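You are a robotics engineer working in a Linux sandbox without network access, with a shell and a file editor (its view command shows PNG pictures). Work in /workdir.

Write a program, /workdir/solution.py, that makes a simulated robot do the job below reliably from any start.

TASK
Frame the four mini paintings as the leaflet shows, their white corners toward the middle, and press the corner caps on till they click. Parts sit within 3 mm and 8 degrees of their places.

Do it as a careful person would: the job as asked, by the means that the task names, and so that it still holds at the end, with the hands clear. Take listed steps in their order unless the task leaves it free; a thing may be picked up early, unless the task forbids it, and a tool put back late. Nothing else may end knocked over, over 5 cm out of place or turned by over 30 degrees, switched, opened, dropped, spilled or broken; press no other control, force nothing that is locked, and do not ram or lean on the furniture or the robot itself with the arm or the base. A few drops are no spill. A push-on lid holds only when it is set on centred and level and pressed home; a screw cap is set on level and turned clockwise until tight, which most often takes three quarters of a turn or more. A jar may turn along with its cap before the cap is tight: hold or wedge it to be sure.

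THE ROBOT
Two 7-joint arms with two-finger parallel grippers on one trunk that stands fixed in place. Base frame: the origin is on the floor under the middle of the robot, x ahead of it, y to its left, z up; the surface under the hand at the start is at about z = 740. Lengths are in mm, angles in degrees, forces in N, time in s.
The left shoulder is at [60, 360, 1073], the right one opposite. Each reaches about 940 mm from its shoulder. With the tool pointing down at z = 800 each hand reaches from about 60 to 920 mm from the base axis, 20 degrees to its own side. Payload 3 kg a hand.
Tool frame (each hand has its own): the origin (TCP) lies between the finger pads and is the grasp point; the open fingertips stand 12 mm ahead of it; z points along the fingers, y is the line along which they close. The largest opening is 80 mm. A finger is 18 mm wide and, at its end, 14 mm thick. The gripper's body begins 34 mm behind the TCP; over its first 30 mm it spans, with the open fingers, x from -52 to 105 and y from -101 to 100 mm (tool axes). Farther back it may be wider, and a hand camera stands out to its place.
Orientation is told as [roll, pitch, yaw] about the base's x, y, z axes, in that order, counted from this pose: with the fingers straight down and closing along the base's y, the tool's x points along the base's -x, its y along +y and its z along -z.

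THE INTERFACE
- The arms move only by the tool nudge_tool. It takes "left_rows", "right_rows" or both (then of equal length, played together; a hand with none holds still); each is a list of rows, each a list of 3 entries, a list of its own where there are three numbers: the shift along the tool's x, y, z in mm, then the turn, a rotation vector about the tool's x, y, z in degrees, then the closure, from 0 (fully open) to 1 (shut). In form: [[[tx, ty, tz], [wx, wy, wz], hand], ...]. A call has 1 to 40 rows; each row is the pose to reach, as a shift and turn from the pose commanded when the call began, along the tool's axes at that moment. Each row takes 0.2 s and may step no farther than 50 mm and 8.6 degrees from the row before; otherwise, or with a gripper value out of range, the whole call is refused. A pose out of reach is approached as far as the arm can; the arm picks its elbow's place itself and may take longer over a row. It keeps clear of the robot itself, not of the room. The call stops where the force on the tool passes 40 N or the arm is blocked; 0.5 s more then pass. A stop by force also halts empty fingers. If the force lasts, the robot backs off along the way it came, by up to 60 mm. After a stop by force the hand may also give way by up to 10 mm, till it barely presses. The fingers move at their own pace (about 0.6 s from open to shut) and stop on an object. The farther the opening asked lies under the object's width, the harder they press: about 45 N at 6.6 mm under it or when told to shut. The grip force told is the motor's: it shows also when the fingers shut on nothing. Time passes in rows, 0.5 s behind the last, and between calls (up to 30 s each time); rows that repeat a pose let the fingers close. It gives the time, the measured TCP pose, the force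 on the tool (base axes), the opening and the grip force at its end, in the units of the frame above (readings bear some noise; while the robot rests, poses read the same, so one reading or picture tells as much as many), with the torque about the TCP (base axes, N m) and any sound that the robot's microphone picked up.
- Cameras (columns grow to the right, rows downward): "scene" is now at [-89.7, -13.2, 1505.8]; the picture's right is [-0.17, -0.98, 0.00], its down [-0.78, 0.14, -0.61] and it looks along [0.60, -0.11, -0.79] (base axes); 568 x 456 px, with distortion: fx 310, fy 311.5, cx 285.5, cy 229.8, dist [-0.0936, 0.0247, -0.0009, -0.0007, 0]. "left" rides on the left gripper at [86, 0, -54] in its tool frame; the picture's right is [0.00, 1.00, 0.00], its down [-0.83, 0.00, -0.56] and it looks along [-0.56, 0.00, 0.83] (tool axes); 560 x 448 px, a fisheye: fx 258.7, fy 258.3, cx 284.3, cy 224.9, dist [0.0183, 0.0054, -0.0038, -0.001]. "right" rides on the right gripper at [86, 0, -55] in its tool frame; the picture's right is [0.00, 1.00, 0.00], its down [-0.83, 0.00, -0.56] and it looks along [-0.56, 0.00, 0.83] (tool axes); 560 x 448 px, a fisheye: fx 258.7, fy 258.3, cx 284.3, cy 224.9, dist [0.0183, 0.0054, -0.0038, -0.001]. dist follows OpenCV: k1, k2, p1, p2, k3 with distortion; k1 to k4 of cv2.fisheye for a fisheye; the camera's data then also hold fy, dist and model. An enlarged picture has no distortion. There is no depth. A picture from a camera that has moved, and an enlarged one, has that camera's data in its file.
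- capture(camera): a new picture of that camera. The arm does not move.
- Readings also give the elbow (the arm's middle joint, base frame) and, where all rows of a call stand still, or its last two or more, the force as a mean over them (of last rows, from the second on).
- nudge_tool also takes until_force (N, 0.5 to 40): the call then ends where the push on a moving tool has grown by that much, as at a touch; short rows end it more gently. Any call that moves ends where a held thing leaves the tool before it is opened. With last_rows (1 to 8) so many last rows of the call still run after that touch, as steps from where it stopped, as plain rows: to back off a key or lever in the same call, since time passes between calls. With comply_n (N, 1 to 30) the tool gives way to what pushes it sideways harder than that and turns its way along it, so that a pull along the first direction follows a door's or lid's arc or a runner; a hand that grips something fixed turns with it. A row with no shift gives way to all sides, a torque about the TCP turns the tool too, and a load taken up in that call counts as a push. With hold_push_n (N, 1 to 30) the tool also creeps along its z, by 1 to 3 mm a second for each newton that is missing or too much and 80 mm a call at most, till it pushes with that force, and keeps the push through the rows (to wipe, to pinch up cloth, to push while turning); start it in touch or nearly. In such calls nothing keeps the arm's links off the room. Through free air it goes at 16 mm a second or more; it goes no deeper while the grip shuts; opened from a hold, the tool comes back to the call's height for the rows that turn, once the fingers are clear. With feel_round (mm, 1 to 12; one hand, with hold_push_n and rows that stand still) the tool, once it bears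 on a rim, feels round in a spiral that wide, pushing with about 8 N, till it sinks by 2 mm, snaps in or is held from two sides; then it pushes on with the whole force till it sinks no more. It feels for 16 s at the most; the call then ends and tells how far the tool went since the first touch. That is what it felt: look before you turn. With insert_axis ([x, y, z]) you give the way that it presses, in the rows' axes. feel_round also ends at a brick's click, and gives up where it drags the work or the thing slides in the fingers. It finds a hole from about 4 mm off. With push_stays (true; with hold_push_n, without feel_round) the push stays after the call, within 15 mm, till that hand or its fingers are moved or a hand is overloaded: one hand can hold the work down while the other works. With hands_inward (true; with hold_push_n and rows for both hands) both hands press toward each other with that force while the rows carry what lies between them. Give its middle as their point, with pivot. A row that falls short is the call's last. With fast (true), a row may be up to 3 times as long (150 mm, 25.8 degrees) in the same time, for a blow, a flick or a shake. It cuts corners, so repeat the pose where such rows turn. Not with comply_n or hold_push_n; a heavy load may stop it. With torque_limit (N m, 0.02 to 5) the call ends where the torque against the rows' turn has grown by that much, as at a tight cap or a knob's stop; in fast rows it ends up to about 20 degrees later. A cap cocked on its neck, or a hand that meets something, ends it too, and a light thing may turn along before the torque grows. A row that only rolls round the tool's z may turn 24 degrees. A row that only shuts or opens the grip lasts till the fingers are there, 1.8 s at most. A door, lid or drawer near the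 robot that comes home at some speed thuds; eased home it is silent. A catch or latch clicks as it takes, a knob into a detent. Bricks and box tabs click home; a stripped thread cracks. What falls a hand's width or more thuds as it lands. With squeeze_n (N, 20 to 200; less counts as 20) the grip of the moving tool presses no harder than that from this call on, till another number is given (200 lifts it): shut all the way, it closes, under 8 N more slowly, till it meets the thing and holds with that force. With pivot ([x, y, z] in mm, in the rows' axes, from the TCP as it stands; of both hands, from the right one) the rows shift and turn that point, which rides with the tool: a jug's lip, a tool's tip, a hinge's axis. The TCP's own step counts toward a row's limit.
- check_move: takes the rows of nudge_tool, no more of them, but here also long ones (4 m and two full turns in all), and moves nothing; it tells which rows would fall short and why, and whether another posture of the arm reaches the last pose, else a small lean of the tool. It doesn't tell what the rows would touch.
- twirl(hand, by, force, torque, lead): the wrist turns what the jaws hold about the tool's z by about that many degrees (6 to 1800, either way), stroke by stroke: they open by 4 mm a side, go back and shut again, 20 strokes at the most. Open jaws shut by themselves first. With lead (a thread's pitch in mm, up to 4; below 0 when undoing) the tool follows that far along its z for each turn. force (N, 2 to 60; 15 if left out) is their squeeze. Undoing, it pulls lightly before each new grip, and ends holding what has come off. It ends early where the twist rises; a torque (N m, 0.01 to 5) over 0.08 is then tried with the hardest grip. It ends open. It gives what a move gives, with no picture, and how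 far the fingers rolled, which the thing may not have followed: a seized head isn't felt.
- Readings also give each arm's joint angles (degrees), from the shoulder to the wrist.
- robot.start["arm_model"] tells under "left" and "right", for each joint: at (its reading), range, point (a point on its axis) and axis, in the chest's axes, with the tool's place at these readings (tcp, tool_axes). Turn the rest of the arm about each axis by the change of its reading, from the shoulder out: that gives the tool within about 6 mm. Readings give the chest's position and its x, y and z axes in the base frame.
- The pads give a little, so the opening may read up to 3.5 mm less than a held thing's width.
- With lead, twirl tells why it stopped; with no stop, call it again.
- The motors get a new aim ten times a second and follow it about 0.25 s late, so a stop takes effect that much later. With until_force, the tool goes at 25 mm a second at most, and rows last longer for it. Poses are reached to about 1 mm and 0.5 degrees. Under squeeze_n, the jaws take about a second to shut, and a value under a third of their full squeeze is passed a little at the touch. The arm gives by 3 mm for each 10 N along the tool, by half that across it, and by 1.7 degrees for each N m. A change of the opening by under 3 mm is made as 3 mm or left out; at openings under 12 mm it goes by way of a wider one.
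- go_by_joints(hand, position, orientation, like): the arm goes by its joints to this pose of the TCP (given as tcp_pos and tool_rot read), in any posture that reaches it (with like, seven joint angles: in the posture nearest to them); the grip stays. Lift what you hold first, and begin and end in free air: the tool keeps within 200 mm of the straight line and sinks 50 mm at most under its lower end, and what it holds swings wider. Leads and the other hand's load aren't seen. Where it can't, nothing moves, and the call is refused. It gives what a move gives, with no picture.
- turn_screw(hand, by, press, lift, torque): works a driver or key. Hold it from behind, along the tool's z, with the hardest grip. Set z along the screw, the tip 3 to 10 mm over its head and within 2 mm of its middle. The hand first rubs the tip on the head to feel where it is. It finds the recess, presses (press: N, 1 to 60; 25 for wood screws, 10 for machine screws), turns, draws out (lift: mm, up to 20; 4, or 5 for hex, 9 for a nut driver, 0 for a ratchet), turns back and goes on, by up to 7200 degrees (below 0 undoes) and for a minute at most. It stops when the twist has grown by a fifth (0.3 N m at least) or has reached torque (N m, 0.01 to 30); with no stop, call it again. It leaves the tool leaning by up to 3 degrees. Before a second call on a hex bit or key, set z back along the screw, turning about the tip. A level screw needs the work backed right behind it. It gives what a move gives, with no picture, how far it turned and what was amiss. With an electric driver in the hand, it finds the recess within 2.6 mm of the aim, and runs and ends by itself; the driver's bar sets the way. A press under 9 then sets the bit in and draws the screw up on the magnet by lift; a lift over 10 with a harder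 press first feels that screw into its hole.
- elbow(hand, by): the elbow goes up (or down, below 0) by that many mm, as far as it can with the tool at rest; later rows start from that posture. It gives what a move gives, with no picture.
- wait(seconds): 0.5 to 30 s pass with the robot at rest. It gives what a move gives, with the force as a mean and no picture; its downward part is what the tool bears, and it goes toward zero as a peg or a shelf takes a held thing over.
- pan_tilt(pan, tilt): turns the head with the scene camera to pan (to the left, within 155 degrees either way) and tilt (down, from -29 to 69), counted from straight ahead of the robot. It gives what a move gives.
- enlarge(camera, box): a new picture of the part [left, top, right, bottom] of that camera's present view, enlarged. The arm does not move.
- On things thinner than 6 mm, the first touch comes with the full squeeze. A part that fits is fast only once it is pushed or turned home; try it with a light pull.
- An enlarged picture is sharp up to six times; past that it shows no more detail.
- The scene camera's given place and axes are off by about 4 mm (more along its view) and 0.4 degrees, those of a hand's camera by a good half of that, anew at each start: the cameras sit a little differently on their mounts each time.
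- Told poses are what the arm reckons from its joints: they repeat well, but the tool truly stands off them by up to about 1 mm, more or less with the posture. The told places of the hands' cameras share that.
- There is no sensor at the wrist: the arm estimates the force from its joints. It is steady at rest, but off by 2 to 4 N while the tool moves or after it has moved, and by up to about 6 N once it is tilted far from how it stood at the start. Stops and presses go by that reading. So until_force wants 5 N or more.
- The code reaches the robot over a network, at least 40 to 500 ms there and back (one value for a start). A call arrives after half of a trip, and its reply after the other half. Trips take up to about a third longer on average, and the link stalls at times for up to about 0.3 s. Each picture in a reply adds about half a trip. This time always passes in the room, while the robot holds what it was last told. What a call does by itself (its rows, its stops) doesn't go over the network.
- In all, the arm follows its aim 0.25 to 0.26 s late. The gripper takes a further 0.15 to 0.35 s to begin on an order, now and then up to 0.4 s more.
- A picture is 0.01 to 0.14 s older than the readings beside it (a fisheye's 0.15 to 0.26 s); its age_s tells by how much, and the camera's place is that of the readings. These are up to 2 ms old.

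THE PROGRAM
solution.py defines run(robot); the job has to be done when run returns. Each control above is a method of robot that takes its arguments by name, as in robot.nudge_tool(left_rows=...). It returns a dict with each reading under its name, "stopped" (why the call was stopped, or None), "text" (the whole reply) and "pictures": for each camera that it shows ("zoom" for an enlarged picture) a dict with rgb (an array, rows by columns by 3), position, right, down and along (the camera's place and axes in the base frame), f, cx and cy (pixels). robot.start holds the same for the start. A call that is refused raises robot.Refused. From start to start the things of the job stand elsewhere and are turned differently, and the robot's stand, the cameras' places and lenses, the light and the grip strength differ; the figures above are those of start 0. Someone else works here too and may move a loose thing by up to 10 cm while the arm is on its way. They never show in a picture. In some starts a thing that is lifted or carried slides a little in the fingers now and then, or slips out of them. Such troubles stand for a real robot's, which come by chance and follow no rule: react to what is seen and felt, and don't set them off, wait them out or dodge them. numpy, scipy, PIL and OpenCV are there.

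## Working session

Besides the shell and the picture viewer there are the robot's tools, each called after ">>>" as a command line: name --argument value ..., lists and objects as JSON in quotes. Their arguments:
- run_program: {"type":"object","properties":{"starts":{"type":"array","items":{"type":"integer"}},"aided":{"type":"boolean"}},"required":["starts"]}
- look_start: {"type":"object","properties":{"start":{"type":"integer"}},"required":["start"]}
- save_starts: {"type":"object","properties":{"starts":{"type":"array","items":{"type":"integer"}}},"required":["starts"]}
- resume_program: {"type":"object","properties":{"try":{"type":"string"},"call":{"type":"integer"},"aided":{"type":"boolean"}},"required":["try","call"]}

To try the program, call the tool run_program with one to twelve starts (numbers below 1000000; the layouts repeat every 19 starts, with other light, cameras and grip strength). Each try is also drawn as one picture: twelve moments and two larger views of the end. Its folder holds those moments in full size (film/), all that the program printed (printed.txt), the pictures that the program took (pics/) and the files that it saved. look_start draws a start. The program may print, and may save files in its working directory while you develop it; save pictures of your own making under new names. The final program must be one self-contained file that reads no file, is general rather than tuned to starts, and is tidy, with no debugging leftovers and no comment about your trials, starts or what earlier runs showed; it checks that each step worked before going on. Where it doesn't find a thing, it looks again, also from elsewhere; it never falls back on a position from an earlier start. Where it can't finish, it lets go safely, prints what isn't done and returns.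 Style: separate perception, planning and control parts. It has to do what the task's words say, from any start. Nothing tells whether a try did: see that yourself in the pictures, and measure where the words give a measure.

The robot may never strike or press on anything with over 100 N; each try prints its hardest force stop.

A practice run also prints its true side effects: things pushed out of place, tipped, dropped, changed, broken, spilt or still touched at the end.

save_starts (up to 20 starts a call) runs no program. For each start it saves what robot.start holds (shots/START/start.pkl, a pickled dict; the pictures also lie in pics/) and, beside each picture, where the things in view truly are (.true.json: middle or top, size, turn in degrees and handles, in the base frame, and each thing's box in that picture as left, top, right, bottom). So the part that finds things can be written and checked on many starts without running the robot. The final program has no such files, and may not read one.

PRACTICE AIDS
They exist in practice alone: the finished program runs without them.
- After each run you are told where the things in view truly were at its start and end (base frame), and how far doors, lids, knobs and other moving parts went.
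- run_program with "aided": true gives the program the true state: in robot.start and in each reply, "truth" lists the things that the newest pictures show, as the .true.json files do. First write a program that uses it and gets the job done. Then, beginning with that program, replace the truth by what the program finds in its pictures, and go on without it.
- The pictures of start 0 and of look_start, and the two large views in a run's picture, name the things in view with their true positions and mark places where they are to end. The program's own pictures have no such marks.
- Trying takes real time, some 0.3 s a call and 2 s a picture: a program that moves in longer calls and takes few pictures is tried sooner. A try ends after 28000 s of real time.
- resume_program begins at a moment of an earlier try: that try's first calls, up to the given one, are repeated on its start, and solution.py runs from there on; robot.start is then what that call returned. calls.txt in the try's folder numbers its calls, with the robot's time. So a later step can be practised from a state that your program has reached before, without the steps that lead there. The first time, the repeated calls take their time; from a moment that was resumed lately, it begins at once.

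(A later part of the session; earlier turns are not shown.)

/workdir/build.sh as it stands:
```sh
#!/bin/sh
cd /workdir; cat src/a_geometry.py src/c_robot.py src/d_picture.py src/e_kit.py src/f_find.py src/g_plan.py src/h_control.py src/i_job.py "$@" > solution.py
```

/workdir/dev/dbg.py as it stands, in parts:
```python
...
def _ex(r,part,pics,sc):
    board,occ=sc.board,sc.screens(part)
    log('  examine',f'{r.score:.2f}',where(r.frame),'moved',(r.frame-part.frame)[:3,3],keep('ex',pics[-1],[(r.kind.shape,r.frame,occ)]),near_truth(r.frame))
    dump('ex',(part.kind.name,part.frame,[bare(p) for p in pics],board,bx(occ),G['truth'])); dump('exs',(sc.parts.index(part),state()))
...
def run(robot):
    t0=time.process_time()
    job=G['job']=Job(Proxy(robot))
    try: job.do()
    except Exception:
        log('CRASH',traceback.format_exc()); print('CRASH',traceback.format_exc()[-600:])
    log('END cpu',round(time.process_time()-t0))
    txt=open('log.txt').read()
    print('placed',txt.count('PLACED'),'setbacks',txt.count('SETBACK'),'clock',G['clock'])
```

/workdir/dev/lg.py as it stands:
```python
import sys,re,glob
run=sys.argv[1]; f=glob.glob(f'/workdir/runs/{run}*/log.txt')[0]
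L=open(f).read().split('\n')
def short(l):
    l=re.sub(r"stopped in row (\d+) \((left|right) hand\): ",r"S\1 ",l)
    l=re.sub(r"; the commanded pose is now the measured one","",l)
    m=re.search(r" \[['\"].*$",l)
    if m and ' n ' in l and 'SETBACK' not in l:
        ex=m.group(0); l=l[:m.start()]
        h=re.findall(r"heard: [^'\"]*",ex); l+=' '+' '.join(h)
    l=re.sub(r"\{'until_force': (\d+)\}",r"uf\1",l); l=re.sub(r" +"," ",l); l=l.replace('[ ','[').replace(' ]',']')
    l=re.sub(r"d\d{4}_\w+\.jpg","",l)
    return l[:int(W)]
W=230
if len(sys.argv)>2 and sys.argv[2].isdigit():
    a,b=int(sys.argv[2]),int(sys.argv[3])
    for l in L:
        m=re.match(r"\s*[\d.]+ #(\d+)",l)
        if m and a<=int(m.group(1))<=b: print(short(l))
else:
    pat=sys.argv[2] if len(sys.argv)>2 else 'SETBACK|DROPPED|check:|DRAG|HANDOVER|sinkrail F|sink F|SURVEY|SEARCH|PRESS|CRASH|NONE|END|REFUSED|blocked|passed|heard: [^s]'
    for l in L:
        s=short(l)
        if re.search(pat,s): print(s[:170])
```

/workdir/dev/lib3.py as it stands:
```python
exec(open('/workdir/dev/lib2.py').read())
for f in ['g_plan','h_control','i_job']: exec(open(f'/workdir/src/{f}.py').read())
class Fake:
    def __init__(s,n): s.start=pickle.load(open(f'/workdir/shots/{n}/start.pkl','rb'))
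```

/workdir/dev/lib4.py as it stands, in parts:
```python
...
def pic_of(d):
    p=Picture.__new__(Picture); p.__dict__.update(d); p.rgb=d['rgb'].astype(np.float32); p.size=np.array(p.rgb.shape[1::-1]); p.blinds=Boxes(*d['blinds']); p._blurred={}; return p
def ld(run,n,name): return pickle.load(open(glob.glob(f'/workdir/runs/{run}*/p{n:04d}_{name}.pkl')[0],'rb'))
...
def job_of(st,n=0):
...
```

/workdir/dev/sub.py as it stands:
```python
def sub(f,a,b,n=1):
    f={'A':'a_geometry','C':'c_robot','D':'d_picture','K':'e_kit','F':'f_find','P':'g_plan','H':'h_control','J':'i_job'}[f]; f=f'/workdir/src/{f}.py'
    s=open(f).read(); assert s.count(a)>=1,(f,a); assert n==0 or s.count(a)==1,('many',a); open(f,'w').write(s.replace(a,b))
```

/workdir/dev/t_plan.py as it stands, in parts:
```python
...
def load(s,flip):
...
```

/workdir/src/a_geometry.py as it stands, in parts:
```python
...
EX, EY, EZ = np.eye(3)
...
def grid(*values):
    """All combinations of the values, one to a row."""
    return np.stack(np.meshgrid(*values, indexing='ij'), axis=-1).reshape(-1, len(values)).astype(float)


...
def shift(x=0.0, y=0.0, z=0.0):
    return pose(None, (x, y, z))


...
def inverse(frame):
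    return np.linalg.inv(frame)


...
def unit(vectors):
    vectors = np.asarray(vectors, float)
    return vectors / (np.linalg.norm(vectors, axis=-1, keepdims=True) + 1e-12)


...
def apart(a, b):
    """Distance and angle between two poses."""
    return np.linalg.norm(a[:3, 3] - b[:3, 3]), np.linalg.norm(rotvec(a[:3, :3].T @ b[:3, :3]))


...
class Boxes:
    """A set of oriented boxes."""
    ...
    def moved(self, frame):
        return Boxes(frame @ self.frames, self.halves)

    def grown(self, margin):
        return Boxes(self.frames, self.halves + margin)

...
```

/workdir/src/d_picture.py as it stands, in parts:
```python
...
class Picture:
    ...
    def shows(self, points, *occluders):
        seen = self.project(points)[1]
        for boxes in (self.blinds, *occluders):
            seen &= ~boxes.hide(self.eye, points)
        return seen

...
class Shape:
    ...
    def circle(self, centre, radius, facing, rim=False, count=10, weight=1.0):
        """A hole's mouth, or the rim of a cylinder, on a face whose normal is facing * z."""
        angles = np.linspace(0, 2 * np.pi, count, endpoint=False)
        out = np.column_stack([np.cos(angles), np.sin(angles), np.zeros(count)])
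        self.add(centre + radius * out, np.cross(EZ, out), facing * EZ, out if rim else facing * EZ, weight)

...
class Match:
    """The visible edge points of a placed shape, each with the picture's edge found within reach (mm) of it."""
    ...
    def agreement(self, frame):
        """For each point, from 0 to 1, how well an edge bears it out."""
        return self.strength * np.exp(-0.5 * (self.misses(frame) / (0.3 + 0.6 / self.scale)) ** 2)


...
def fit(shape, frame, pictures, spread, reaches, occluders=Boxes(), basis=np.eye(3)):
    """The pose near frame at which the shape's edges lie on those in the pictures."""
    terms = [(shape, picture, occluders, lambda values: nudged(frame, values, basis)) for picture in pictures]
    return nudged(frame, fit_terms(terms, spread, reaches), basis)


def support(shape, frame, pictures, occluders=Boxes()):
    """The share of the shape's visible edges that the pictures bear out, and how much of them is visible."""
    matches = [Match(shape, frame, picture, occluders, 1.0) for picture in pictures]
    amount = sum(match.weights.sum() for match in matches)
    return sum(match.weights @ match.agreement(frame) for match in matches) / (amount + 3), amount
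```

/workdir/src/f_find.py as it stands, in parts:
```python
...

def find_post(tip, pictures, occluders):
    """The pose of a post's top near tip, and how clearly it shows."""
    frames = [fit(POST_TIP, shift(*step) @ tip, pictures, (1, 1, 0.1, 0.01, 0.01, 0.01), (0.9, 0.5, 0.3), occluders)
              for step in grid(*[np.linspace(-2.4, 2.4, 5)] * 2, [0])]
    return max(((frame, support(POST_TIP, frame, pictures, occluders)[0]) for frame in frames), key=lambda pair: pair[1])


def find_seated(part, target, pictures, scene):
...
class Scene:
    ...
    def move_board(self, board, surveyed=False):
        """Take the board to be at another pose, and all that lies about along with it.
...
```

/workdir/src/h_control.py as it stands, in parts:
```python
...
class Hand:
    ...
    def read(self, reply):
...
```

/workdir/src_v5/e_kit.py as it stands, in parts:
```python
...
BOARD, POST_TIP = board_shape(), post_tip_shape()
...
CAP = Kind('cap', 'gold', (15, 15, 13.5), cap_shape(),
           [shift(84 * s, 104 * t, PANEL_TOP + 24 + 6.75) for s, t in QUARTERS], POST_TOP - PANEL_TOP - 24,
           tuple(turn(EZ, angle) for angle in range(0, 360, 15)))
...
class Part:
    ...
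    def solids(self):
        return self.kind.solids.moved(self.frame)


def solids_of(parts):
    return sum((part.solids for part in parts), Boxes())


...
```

```bash
cd /workdir && python3 dev/lg.py 023_start115 380 396 | cut -c1-190; echo; python3 dev/lg.py 023_start115 411 426 | cut -c1-190; echo; python3 dev/lg.py 023_start121 512 520 | cut -c1-330
```

```text
 516.8 #380 r n 9 to [415.8 174.8 826.7] err [-0.5 -0.3 1.] 0.3 F [1.1, -0.3, -1.0] gap 14.1 q [38 37 20 106 -19 40 -21] 
 516.8 #382 grip 0.67 slid [-0.2 -0.1 -0.5] [0. -0. 0.] 
 516.8 #382 post 0.48 [-0. 3.1 0.] 
 516.8 #382 sight board [0.1 -4.4 -0.2] target [-0.1 -1.5 -0.2] sup 0.52 
 518.9 #383 r n 2 to [415.6 173.1 815.] err [-0.2 0. -0.3] 0.3 F [2.2, 0.0, -0.9] gap 14.1 q [38 38 19 106 -19 39 -21] 
 520.2 #384 r n 6 to [415.6 173.1 800.] err [-0.1 -0.2 12.3] 0.3 F [1.7, -0.7, -0.1] gap 14.1 q [38 39 19 106 -19 38 -21] uf7 S3 TOUCH 
 526.5 #385 r n 3 to [415.5 172.9 812.3] err [0. -1.1 -7.2] 0.6 F [1.6, 0.2, 1.3] gap 13.9 q [38 40 19 106 -20 37 -21] {'hold_push_n': 10, 'feel_round': 3} S3 it sank and bears again, or is 
 526.5 #385 sink True [-0.1 -1.3 1.1]
 528.3 #386 r n 6 to [415.5 171.8 791.1] err [0.1 0.7 12.2] 0.0 F [0.2, -0.7, 1.3] gap 14.3 q [38 40 19 106 -20 37 -21] uf20 S5 TOUCH 
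 530.5 #387 r n 9 to [415.6 172.5 781.3] err [0. 0.4 21.9] 0.0 F [0.3, -0.8, 1.5] gap 14.1 q [38 40 19 106 -20 37 -21] uf30 S7 TOUCH 
 531.9 #388 r n 1 to [415.6 172.9 803.2] err [0.2 -0.9 -0.4] 0.0 F [0.1, -0.3, 1.4] gap 27.1 q [38 40 19 106 -20 37 -21] 
 533.8 #389 r n 6 to [415.8 172. 862.8] err [-0.5 -0.9 -1.1] 0.0 F [1.2, -0.1, 0.2] gap 27.1 q [36 33 21 107 -17 42 -23] 
 533.8 #390 seated 0.63 [-0. -0.1 -2.7] [-0.7 -0.1 -0.]  
 533.8 #390 PRESS HOME
 535.3 #391 r n 2 to [415.5 171.9 852.5] err [0.2 -0.1 0.1] 0.2 F [1.5, -0.5, -0.4] gap 0.0 q [36 34 21 107 -17 42 -23] 
 537.3 #392 r n 4 to [415.5 171.9 820.5] err [0.4 -0.3 0.] 0.2 F [0.3, -1.5, 0.2] gap 0.0 q [37 38 20 106 -19 39 -22] 
 538.4 #393 r n 2 to [415.5 171.9 820.5] err [-0.1 0. 0.] 0.3 F [0.8, -0.4, 0.2] gap 0.0 q [38 38 20 106 -19 40 -22] 
 540.9 #394 r n 13 to [415.4 171.9 788.5] err [0.1 0.6 28.2] 0.2 F [1.0, -1.0, 1.6] gap 0.0 q [38 38 20 106 -20 39 -22] uf30 S9 TOUCH heard: snap
 543.1 #395 r n 8 to [415.5 172.5 796.7] err [0.7 -0.1 19.9] 0.4 F [1.4, -3.2, 3.9] gap 0.0 q [38 38 19 106 -20 38 -21] uf30 S7 TOUCH 
 544.4 #396 r n 3 to [415.3 171.1 861.7] err [-0.1 0.1 -0.8] 0.3 F [1.4, -0.2, -1.0] gap 0.0 q [36 33 22 107 -17 42 -23] 
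 544.4 #396 PLACED cap [-84. 104. 39.8] y-0 t0
 544.4 #396 FETCH cap [-126.3 -128.8 6.8] y-0 t0
 544.4 #396 first r c1.3 p-0 r0 w15/35 g[-0. 0. 7.7] fit [-84. -104. 39.8] y90 t0

 566.9 #411 r n 5 to [416.5 -36.7 826.4] err [0.3 0. 0.6] 0.3 F [2.2, -0.4, -1.7] gap 14.3 q [18 17 22 140 -15 24 -37] 
 566.9 #413 grip 0.60 slid [-0.3 -0. -0.5] [0. -0. 0.] 
 566.9 #413 post 0.51 [0.2 1.8 -0.] 
 566.9 #413 sight board [-0.5 0.5 0.5] target [-0.3 2. 0.5] sup 0.38 
 569.1 #414 r n 2 to [416.2 -35. 815.4] err [-0.1 -0.2 -0.3] 0.2 F [1.9, -0.5, -0.7] gap 14.3 q [19 19 20 140 -17 23 -36] 
 570.5 #415 r n 6 to [416.2 -35. 800.4] err [-0.1 -0.1 12.] 0.2 F [1.6, -0.5, 0.4] gap 14.3 q [20 20 20 140 -17 23 -35] uf7 S3 TOUCH 
 576.5 #416 r n 3 to [416.1 -35.1 812.4] err [0.1 3. -8.4] 0.5 F [-0.1, -1.1, 2.3] gap 14.1 q [21 21 19 139 -19 22 -33] {'hold_push_n': 10, 'feel_round': 3} S3 it sank and bears again, or is
 576.5 #416 sink True [-0. 2.9 -0.4]
 578.3 #417 r n 6 to [416.2 -32.1 790.] err [0.1 0.2 13.8] 0.0 F [-0.3, -1.6, 3.9] gap 14.1 q [21 21 19 139 -20 22 -33] uf20 S5 TOUCH 
 580.2 #418 r n 9 to [416.3 -31.9 781.8] err [0. 0. 21.9] 0.3 F [-0.5, -1.4, 4.6] gap 14.1 q [21 21 19 139 -20 21 -33] uf30 S6 TOUCH 
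 582.4 #419 r n 1 to [416.3 -31.9 803.7] err [0. -0.1 0.] 0.0 F [1.4, 0.6, -0.4] gap 27.1 q [21 21 19 139 -20 21 -33] 
 584.3 #420 r n 6 to [416.3 -32. 863.7] err [0.6 0. -1.2] 0.1 F [0.8, -0.8, -1.6] gap 27.1 q [17 12 25 140 -11 29 -40] 
 584.3 #421 seated 0.78 [0.1 -0. 2.] [0.1 -0.1 -0.]  
 584.3 #421 PRESS HOME
 586.3 #422 r n 2 to [416.3 -31.5 857.4] err [-0. -0.6 0.1] 0.1 F [2.2, 0.0, -0.2] gap 0.0 q [17 13 24 140 -11 28 -40] 
 587.8 #423 r n 4 to [416.3 -31.5 825.4] err [0.2 -0.1 -0.6] 0.2 F [0.5, 0.3, -0.6] gap 0.0 q [19 18 22 140 -16 24 -36] 
 589.0 #424 r n 2 to [416.3 -31.5 825.4] err [0.2 -0.2 -0.5] 0.1 F [0.5, 0.2, -0.4] gap 0.0 q [19 18 22 140 -16 24 -36] 
 590.1 #425 r n 2 to [416.3 -31.5 825.4] err [0.1 -0.3 0.8] 0.1 F [0.4, -0.2, -0.1] gap 0.0 q [19 18 22 140 -16 25 -36] 
 592.7 #426 r n 13 to [416.4 -31.8 794.2] err [-0.2 0. 22.6] 0.2 F [1.0, -1.4, 4.1] gap 0.0 q [19 19 21 139 -17 24 -35] uf30 S10 TOUCH heard: snap

 748.1 #512 grip 0.74 slid [0.1 -0. -0.4] [0. -0.1 0.] 
 748.1 #512 post 0.42 [-0.2 2.2 -0.] 
 748.1 #512 sight board [-0.2 -0.2 -0.1] target [-0.4 -0.5 0.2] sup 0.55 
 750.4 #513 r n 2 to [584.3 121.9 814.8] err [0. -0.4 -0.5] 0.4 F [2.3, 1.5, 0.2] gap 13.7 q [26 52 23 82 -27 55 -33] 
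 751.5 #514 r n 2 to [584.3 121.9 814.8] err [0. -0.3 -0.3] 0.4 F [2.2, 1.4, 0.4] gap 13.7 q [26 52 23 82 -27 55 -33] 
 752.7 #515 r n 2 to [584.3 121.9 814.8] err [0.1 -0.3 -0.4] 0.4 F [1.9, 0.7, -0.4] gap 13.7 q [26 52 23 81 -27 56 -32] 
 754.1 #516 r n 6 to [584.3 121.9 799.8] err [0. -0.2 12.8] 0.4 F [2.5, 1.2, 0.3] gap 13.7 q [26 52 23 81 -27 56 -32] uf7 S3 TOUCH 
 760.6 #517 r n 3 to [584.3 121.7 812.6] err [-0.5 5.5 -8.6] 0.4 F [1.2, 1.5, 0.2] gap 13.7 q [27 54 22 80 -27 55 -32] {'hold_push_n': 10, 'feel_round': 3} S3 it sank and bears again, or is held from two sides heard: snap
 760.6 #517 sink True [-0.5 5.3 0.2]
 762.5 #518 r n 6 to [583.8 127.2 790.] err [0.2 0.2 13.8] 0.0 F [1.3, 0.8, 0.8] gap 13.7 q [27 54 22 80 -27 55 -32] uf20 S6 TOUCH 
 763.9 #519 r n 1 to [584. 127.4 803.8] err [0. 0. 0.] 0.0 F [1.0, 1.1, 0.3] gap 26.6 q [27 54 22 80 -27 55 -32] 
 763.9 #519 PLACED cap [84. 104. 39.8] y0 t0
 765.9 #520 r n 6 to [584. 127.4 863.8] err [-0.5 -0.5 0.1] 0.0 F [1.1, 1.0, -0.4] gap 26.6 q [26 48 24 81 -25 60 -33] 
```

```bash
cd /workdir && python3 - <<'E'
import cv2,numpy as np
fs=['023_start115/d0382_post.jpg','023_start115/d0413_post.jpg','023_start121/d0512_post.jpg']
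ims=[cv2.resize(cv2.imread('runs/'+f),(520,520)) for f in fs]
cv2.imwrite('v/a.png',np.hstack(ims))
E
for s in 022_start100 022_start105 022_start111 022_start113 023_start115 023_start116 023_start120 023_start121 023_start122; do echo $s; python3 dev/lg.py $s " post | sight | sink " | tail -24 | sed -E 's/^ *[0-9.]+ //' | paste - - - | sed -E 's/#[0-9]+ (sight|sink)/\1/g' | tail -4| cut -c1-170; done
```

```text
022_start100
#452 post 0.78 [-0. 0.1 0.] 	sight board [0.3 1.3 1.] target [-0. 1.8 0.9] sup 0.71 	sink True [0.7 0. 0.3]
#475 post 0.75 [0.2 0. 0.] 	sight board [-0.5 1.4 -0.2] target [-0.1 1.5 -0.2] sup 0.70 	sink True [0.2 0. 0.5]
#499 post 0.79 [0.1 0.3 -0.] 	sight board [0.1 0.5 -0.5] target [0.5 1.1 -0.4] sup 0.68 	sink True [0.4 -0.3 1.1]
#520 post 0.76 [0.3 0.1 0.] 	sight board [0.2 1.1 -0.8] target [0.9 1.3 -1.1] sup 0.69 	sink True [-0.3 -0. 3.3]
022_start105
#434 post 0.78 [0.1 0.4 0.] 	sight board [0.5 0.2 0.8] target [0.6 0.9 1.2] sup 0.58 	sink True [-0.9 -0.1 1.]
#456 post 0.75 [0. 0.1 -0.] 	sight board [0.5 0.6 1.7] target [0.5 0.8 1.6] sup 0.69 	sink True [0.2 -0.1 -0.2]
#477 post 0.81 [0.2 -0.1 -0.] 	sight board [0.8 0.7 -0.3] target [1.7 0.9 -0.5] sup 0.55 	sink True [-1.2 0.3 1.3]
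#516 post 0.83 [0.2 3.6 0.] 	sight board [0.6 -1.3 -0.5] target [1.1 2.3 -0.7] sup 0.66 	sink True [0.1 -0.1 2.5]
022_start111
#390 post 0.74 [0.2 0.1 0.] 	sight board [0.9 0.3 0.7] target [1.5 0.7 0.] sup 0.64 	sink True [-0.9 -0.1 0.4]
#415 post 0.78 [0.2 0.2 0.] 	sight board [0.4 -0. 0.6] target [0.8 0.2 1.1] sup 0.75 	sink True [0.1 0. 1.2]
#439 post 0.80 [0.2 0.2 -0.] 	sight board [0.4 0.5 0.4] target [1. 1. 1.] sup 0.67 	sink True [-0. -0.1 1.3]
#497 post 0.78 [0.6 0.3 0.] 	sight board [0.2 -0.7 0.4] target [2. 0.1 -0.1] sup 0.60 	sink True [0. 0.1 1.9]
022_start113
#421 post 0.75 [0.2 0.2 0.] 	sight board [-0.5 1. 0.8] target [-0.1 1.8 1.] sup 0.56 	sink True [0.5 0.1 0.3]
#443 post 0.69 [-0. 0.1 0.] 	sight board [-1. -0.2 1.] target [-1.1 -0.1 1.3] sup 0.71 	sink True [0.4 0. 5.2]
#490 post 0.84 [-0.1 2.1 0.] 	sight board [-1.1 -2.6 -0.6] target [-1.3 -0.8 -0.5] sup 0.51 	sink True [0.5 0.1 1.3]
#540 post 0.80 [0.4 -0.6 0.] 	sight board [-0.5 0.1 0.4] target [0.4 -0.7 0.4] sup 0.52 	sink True [0.4 -0.3 0.9]
023_start115
#382 post 0.48 [-0. 3.1 0.] 	sight board [0.1 -4.4 -0.2] target [-0.1 -1.5 -0.2] sup 0.52 	sink True [-0.1 -1.3 1.1]
#413 post 0.51 [0.2 1.8 -0.] 	sight board [-0.5 0.5 0.5] target [-0.3 2. 0.5] sup 0.38 	sink True [-0. 2.9 -0.4]
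#456 post 0.83 [0.1 2.6 0.] 	sight board [-0.3 0.6 -0.7] target [-0.1 3.4 -1.1] sup 0.46 	sink True [0.2 -0.5 3.]
#489 post 0.77 [0.2 -0.6 -0.] 	sight board [0.2 -1.6 -0.] target [0.5 -2. 0.2] sup 0.55 	sink True [-0.6 1.7 -0.4]
023_start116
#393 post 0.75 [0.4 0.5 0.] 	sight board [0.4 -0.3 0.6] target [1.5 0.6 1.3] sup 0.54 	sink True [0.4 0.3 0.8]
#417 post 0.75 [0.2 0.2 0.] 	sight board [-0.2 0.9 0.1] target [0.4 1.3 1.4] sup 0.61 	sink True [0.1 0.3 -0.5]
#439 post 0.85 [0.3 0.1 0.] 	sight board [-0.4 1.1 0.4] target [0.8 1.9 0.6] sup 0.59 	sink True [-0.2 -0. 1.9]
#500 post 0.82 [0.2 -0.2 -0.] 	sight board [0.5 -0.1 -0.] target [1.1 -0.6 -0.] sup 0.68 	sink True [0. 0.1 2.1]
023_start120
#371 post 0.81 [0.1 0.4 -0.] 	sight board [0.3 0.3 0.3] target [0.7 0.8 0.6] sup 0.69 	sink True [0.5 0.3 1.7]
#393 post 0.79 [0.2 0.1 -0.] 	sight board [0.3 0.2 2.] target [0.8 0.1 1.7] sup 0.76 	sink True [0.7 0.1 0.6]
#435 post 0.84 [1. 1.6 0.] 	sight board [0.8 1.1 0.6] target [2. 2.9 0.6] sup 0.40 	sink True [-0.7 -1.9 2.8]
#458 post 0.76 [0.9 0.3 -0.] 	sight board [1.9 1.4 -0.6] target [3.2 1.8 -1.] sup 0.53 	sink True [-1. 0.2 2.3]
023_start121
#397 post 0.73 [-0. 0.1 -0.] 	sight board [-0.5 0.9 1.] target [-0.3 1.5 1.9] sup 0.68 	sink True [0.3 -0.2 0.9]
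#420 post 0.81 [0.1 -0.1 -0.] 	sight board [0.3 -1.7 -0.7] target [0.7 -2.1 -1.1] sup 0.57 	sink True [0.4 1.1 1.9]
#447 post 0.81 [-0. 0.1 0.] 	sight board [-1.1 -0.2 -0.2] target [-1.2 -0.2 -0.2] sup 0.70 	sink True [0.5 -0.2 1.4]
#512 post 0.42 [-0.2 2.2 -0.] 	sight board [-0.2 -0.2 -0.1] target [-0.4 -0.5 0.2] sup 0.55 	sink True [-0.5 5.3 0.2]
023_start122
#440 post 0.79 [0.1 3.3 0.] 	sight board [0. -1. 0.1] target [0.3 2.1 0.2] sup 0.58 	sink True [0.2 -0.3 2.6]
#472 post 0.77 [0.3 0.2 0.] 	sight board [0.7 -0.4 -0.] target [1.4 -0. 1.1] sup 0.63 	sink True [0. -0. 0.1]
#496 post 0.70 [0. 0.1 0.] 	sight board [-1.3 0.4 -0.1] target [-1.3 0.6 -0.2] sup 0.77 	sink True [0. -0.6 1.9]
#541 post 0.79 [0.2 0.3 0.] 	sight board [1.3 0.5 0.4] target [2. 0.8 -0.2] sup 0.56 	sink True [-0.5 0.2 2.6]
```

View /workdir/v/a.png

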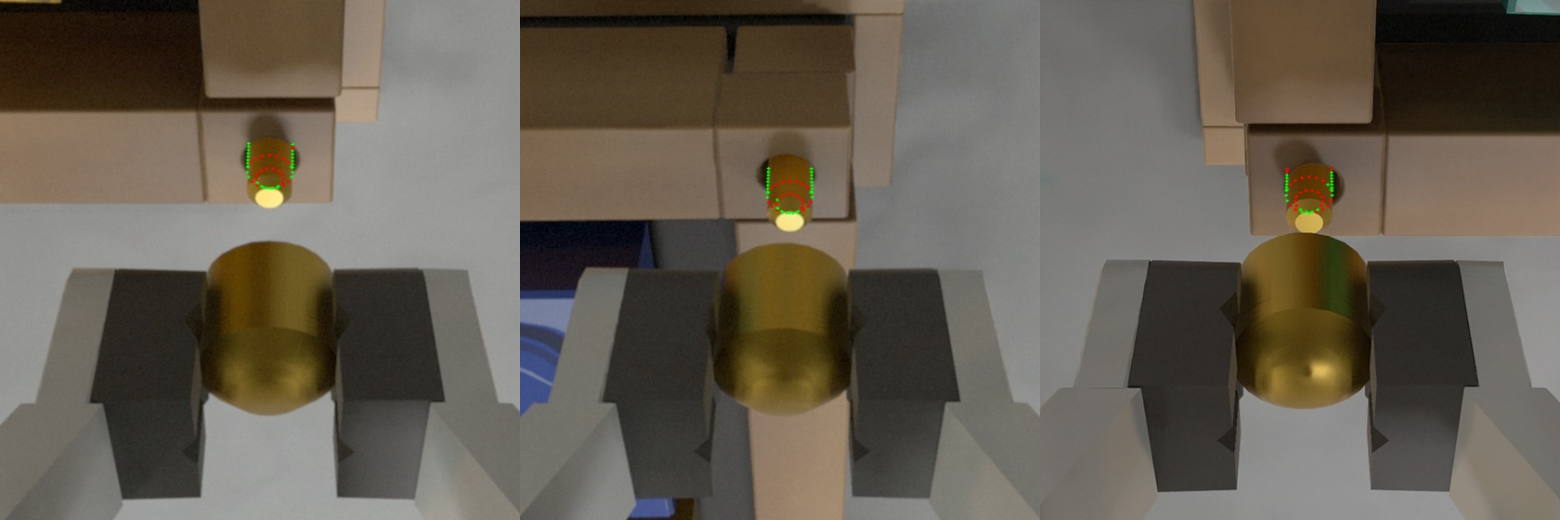

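```bash
cd /workdir && cat > /tmp/t8.py <<'E'
exec(open('/workdir/dev/lib4.py').read())
import time
np.set_printoptions(precision=1,suppress=True)
def find_post2(tip, pictures, occluders):
    sight = unit((tip[:3, 3] - pictures[0].eye) * (1, 1, 0))
    steps = grid(np.linspace(-7.2, 7.2, 13), np.linspace(-2.4, 2.4, 5)) @ (sight, np.cross(EZ, sight))
    frames = [fit(POST_TIP, shift(*step) @ tip, pictures, (1, 1, 0.1, 0.01, 0.01, 0.01), (0.9, 0.5, 0.3), occluders) for step in steps]
    sc=[support(POST_TIP, frame, pictures, occluders)[0] for frame in frames]
    k=np.argmax(sc); 
    second=max(s for s,f in zip(sc,frames) if apart(f,frames[k])[0]>1.5)
    return frames[k],sc[k],second
for f in sorted(glob.glob('/workdir/runs/02[23]_*/p*_post.pkl')):
    tip,pics,occ=pickle.load(open(f,'rb')); pics=[pic_of(p) for p in pics]; occ=Boxes(*occ)
    a,sa=find_post(tip,pics,occ); t=time.time(); b,sb,s2=find_post2(tip,pics,occ)
    if apart(a,b)[0]>0.3 or sb-s2<0.15 or sb<0.62: print(f[14:32],'rail' if len(occ)>1 else 'cap',(a-tip)[:2,3],round(sa,2),(b-tip)[:2,3],round(sb,2),round(s2,2),round(time.time()-t,2))
E
OMP_NUM_THREADS=1 python3 /tmp/t8.py; ls runs/02[23]_*/p*_post.pkl | wc -l
```

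```text
022_start111/p0316 rail [ 0.2 -0.5] 0.63 [ 0.2 -0.5] 0.63 0.53 0.25
022_start113/p0360 rail [ 0.1 -0.1] 0.63 [ 0.1 -0.1] 0.63 0.55 0.25
023_start115/p0382 cap [-0.   3.1] 0.48 [0.1 6.7] 0.79 0.49 0.24
023_start115/p0413 cap [0.2 1.8] 0.51 [0.2 5.2] 0.75 0.5 0.25
023_start121/p0512 cap [-0.2  2.2] 0.42 [-0.2  5.8] 0.84 0.46 0.24
72
```

```bash
cd /workdir && cat > /tmp/t9.py <<'E'
exec(open('/workdir/dev/lib4.py').read())
np.set_printoptions(precision=1,suppress=True,linewidth=200)
ims=[]
for run,n in (('023_start115',382),('023_start115',413),('023_start121',512),('023_start122',440)):
    name,tool,grip,pics,board,_=ld(run,n,'grip'); pics=[pic_of(p) for p in pics]
    sf=[f for f in sorted(glob.glob(f'/workdir/runs/{run}/p*_state.pkl')) if int(f[-14:-10])<n][-1]
    job=job_of(pickle.load(open(sf,'rb'))); sc=job.scene; sc.move_board(board)
    occ=solids_of([p for p in sc.parts if p.place is not None]).grown(0.5)+CAP.solids.moved(tool@inverse(grip)).grown(1)
    b=fit(BOARD, sc.surveyed_board, pics, (2, 2, 1, 0.01, 0.01, 0.2), (4, 2.5, 1.2), occ)
    print(run,n,'scene-datum',(board-sc.surveyed_board)[:3,3],'fit-datum',(b-sc.surveyed_board)[:3,3],'view',unit(tool[:3,3]-pics[0].eye))
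    print('   ',[f'{support(BOARD,shift(0,dy)@b,pics,occ)[0]:.2f}' for dy in range(-2,9)])
    im=(255*(pics[0].rgb[...,::-1]/255.)**0.7).astype(np.uint8).copy(); im=cv2.resize(im,None,fx=1.5,fy=1.5)
    m=Match(BOARD,b,pics[0],occ,1.0)
    for uv,a in zip(m.pixels,m.agreement(b)): cv2.circle(im,tuple(((uv+.5)*1.5*16).astype(int)),16,(0,255,0) if a>0.4 else (0,0,255),-1,cv2.LINE_AA,4)
    ims.append(im)
cv2.imwrite('/workdir/v/a.png',np.hstack([ims[0],ims[2]]))
E
OMP_NUM_THREADS=1 python3 /tmp/t9.py
```

```text
023_start115 382 scene-datum [-1.8  0.7  0.2] fit-datum [-1.7 -3.7 -0. ] view [ 0.   0.9 -0.5]
    ['0.41', '0.47', '0.51', '0.48', '0.47', '0.51', '0.51', '0.54', '0.60', '0.58', '0.53']
023_start115 413 scene-datum [-0.6 -2.4 -0.3] fit-datum [-1.1 -1.9  0.3] view [ 0.   0.8 -0.5]
    ['0.37', '0.37', '0.37', '0.38', '0.38', '0.45', '0.44', '0.40', '0.39', '0.41', '0.41']
023_start121 512 scene-datum [ 1.  -1.9  0. ] fit-datum [ 0.9 -2.2 -0.1] view [ 0.   0.8 -0.6]
    ['0.47', '0.52', '0.58', '0.52', '0.54', '0.53', '0.53', '0.58', '0.60', '0.56', '0.65']
023_start122 440 scene-datum [ 1.1 -0.1 -0.2] fit-datum [ 1.2 -1.1 -0.1] view [-0.   0.8 -0.5]
    ['0.49', '0.49', '0.50', '0.48', '0.50', '0.51', '0.47', '0.43', '0.44', '0.39', '0.34']
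```

View /workdir/v/a.png

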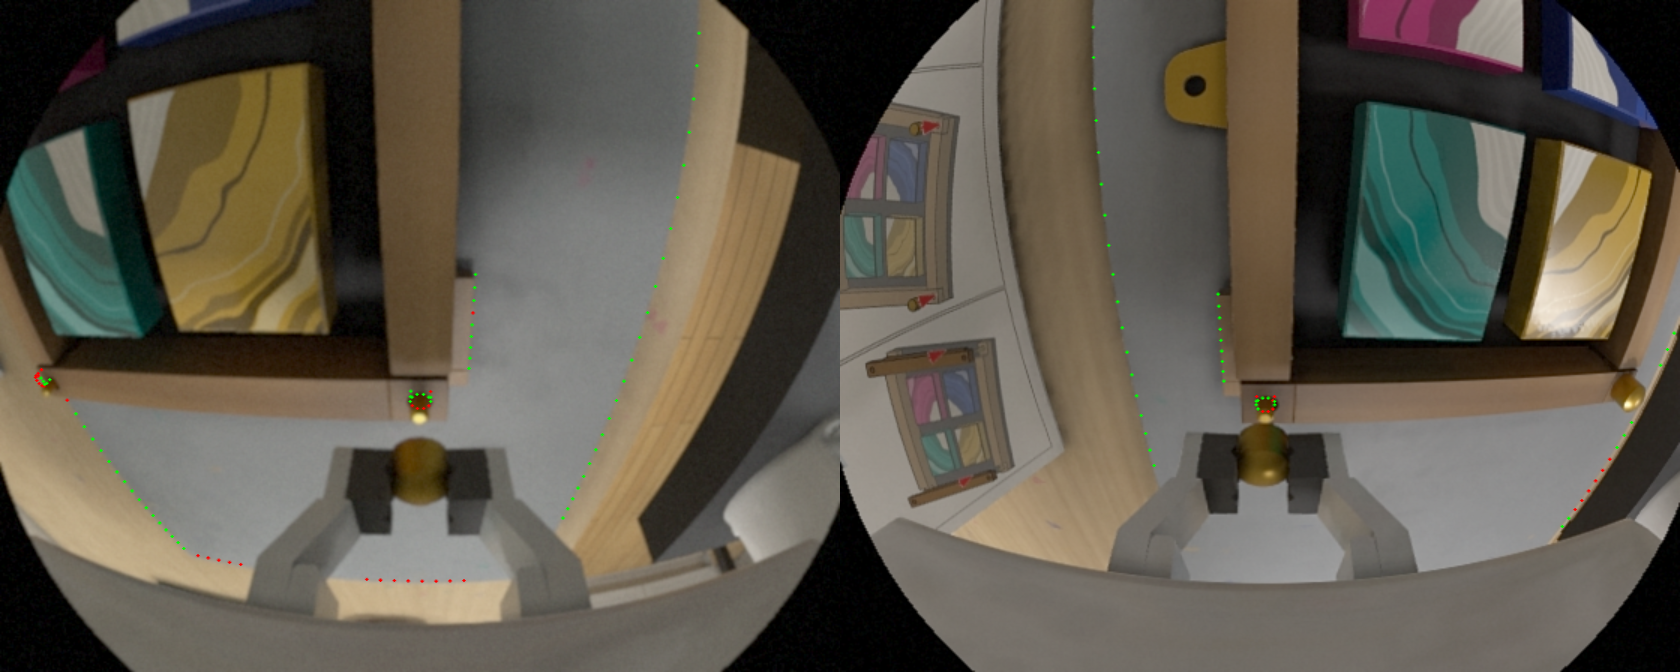

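```bash
cd /workdir && python3 - <<'E'
exec(open('dev/sub.py').read())
sub('F','''def find_post(tip, pictures, occluders):
    """The pose of a post's top near tip, and how clearly it shows."""
    frames = [fit(POST_TIP, shift(*step) @ tip, pictures, (1, 1, 0.1, 0.01, 0.01, 0.01), (0.9, 0.5, 0.3), occluders)
              for step in grid(*[np.linspace(-2.4, 2.4, 5)] * 2, [0])]
''','''def find_post(tip, pictures, occluders):
    """The pose of a post's top near tip, and how clearly it shows. Its distance from the camera is the least sure."""
    sight = unit((tip[:3, 3] - pictures[0].eye) * (1, 1, 0))
    steps = grid(np.linspace(-8.4, 8.4, 15), np.linspace(-2.4, 2.4, 5)) @ (sight, np.cross(EZ, sight))
    frames = [fit(POST_TIP, shift(*step) @ tip, pictures, (1, 1, 0.1, 0.01, 0.01, 0.01), (0.9, 0.5, 0.3), occluders)
              for step in steps]
''')
import cv2,numpy as np
fs=['023_start116/d0091_ex.jpg','023_start116/d0099_ex.jpg']
import glob
fs+= [sorted(glob.glob('runs/023_start122/d006*_ex.jpg'))[-1][5:]]
print(fs)
ims=[cv2.resize(cv2.imread('runs/'+f),(520,520)) for f in fs]
cv2.imwrite('v/a.png',np.hstack(ims))
E
python3 dev/lg.py 023_start122 57 72 | cut -c1-140; grep -h "  examine" runs/02[23]_*/log.txt | awk '{print $4}' | sort -n | awk '{a[int($1*10)]++} END{for(k in a) print k/10,a[k]}' | sort -n | tr '\n' ';'
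```

```text
['023_start116/d0091_ex.jpg', '023_start116/d0099_ex.jpg', '023_start122/d0064_ex.jpg']
 100.0 #57 r n 6 to [573.5 -251.8 821.4] err [-0.4 0.6 0.] 0.0 F [1.0, 2.2, -1.1] gap 26.7 q [27 21 -14 137 -7 15 51] 
 100.0 #57 FETCH spacer [-62.1 -190. 10.3] y86 t0
 100.0 #57 first r c1.1 p-0 r0 w52/72 g[0. 0. 11.] fit [-34. -44. 19.] y90 t0
 102.9 #59 r n 9 to [387. -119.3 848.7] err [0.5 0.5 -0.6] 0.2 F [1.0, 0.4, -0.2] gap 72.6 q [34 4 2 155 0 22 40] 
 102.9 #60 anchor [0.6 -0.4 -0.4]
 102.9 #61 examine 0.85 [-61.9 -189.8 10.7] y86 t0 moved [0.2 0.2 0.4]  
 102.9 #61 first r c0.4 p-0 r0 w52/72 g[0. 0. 11.] fit [-34. -44. 19.] y90 t0
 104.9 #63 r n 2 to [388. -119.6 806.7] err [0.5 0.2 -0.3] 0.3 F [1.4, 2.7, 1.4] gap 72.6 q [34 12 2 154 -2 14 42] 
 104.9 #64 examine 0.54 [-62.2 -189.9 11.3] y86 t0 moved [-0.3 -0.1 0.6]  
 107.0 #65 r n 5 to [388.5 -119.4 806.4] err [0. -0.1 -0.1] 0.3 F [1.5, 2.8, 1.4] gap 72.6 q [34 12 2 154 -2 14 42] 
 108.3 #66 r n 3 to [388.5 -119.4 831.1] err [0.3 0.1 0.4] 0.2 F [-0.5, 1.1, -0.3] gap 72.6 q [34 7 2 155 -1 18 42] 
 108.3 #66 SEARCH NEAR
 108.3 #67 anchor [0.3 0.1 -0.1]
 108.3 #67 found spacer 0.78 [-61.9 -190.2 10.3] y86 t0 
 108.3 #67 SETBACK the part is not where it was ['advance', 'fetch', 'inspect']
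 110.7 #68 r n 5 to [388.8 -119.3 831.5] err [0. 0.2 -0.2] 0.1 F [-0.4, 1.1, -0.3] gap 72.6 q [34 7 2 155 -1 18 42] 
 110.7 #68 FETCH spacer [-61.9 -190.2 10.3] y86 t0
 110.7 #68 first r c1.3 p-0 r0 w32/52 g[-0. 0. 8.] fit [-34. -44. 19.] y90 t0
 115.0 #70 r n 15 to [388.2 -119.8 845.2] err [0.8 0.2 0.6] 0.4 F [2.2, 1.7, -0.7] gap 52.4 q [24 4 12 155 -3 21 -47] 
 115.0 #71 anchor [0.6 -0.2 -0.4]
 115.0 #72 examine 0.86 [-62.4 -189.2 10.9] y86 t0 moved [-0.5 1. 0.7]  
 115.0 #72 first r c0.3 p0 r0 w32/52 g[-0. 0. 8.] fit [-34. -44. 19.] y90 t0
0 4;0.2 3;0.4 1;0.5 7;0.6 16;0.7 73;0.8 234;0.9 10;
```

View /workdir/v/a.png

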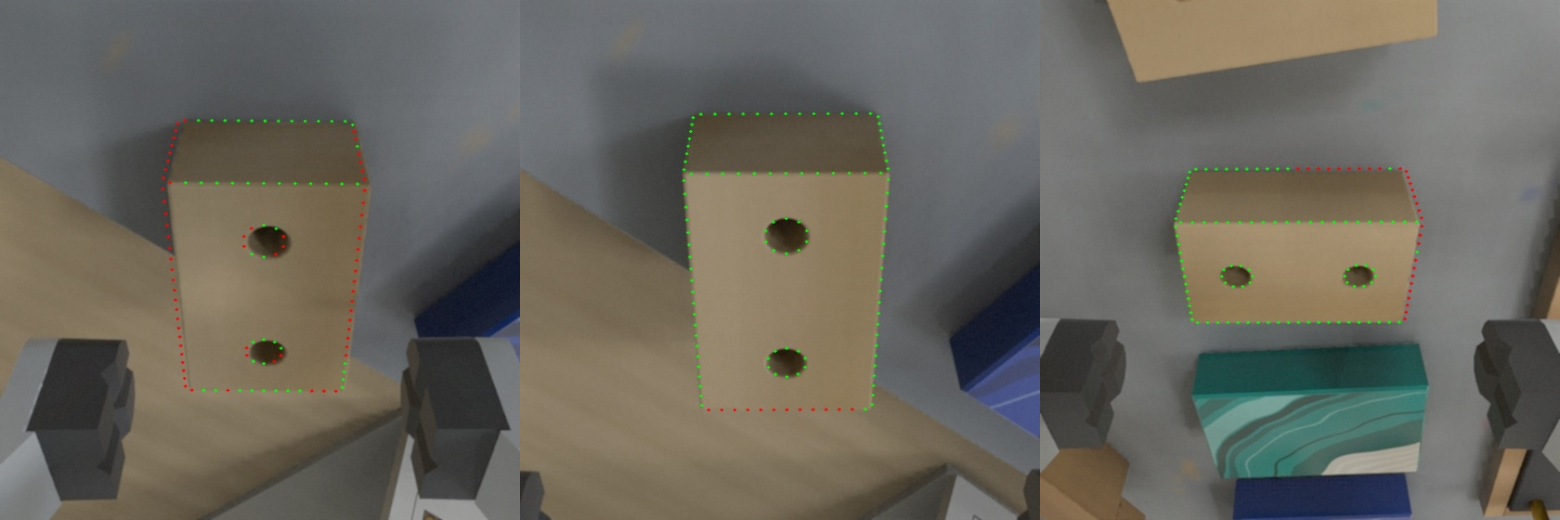

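```bash
cd /workdir && sed -i "s/log('END cpu',round(time.process_time()-t0))/log('END cpu',round(time.process_time()-t0),'maxrss',__import__('resource').getrusage(0).ru_maxrss\/\/1024)/" dev/dbg.py && ./build.sh dev/dbg.py && python3 -m py_compile solution.py && cp -r src src_v6
cat > /tmp/memwatch.sh <<'E'
while true; do echo "$(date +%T) $(free -m | awk '/Mem/{print $3,$7}')"; sleep 10; done
E
setsid nohup sh /tmp/memwatch.sh > /tmp/memwatch.txt 2>&1 &
sleep 1
```

```text
(no output)
```

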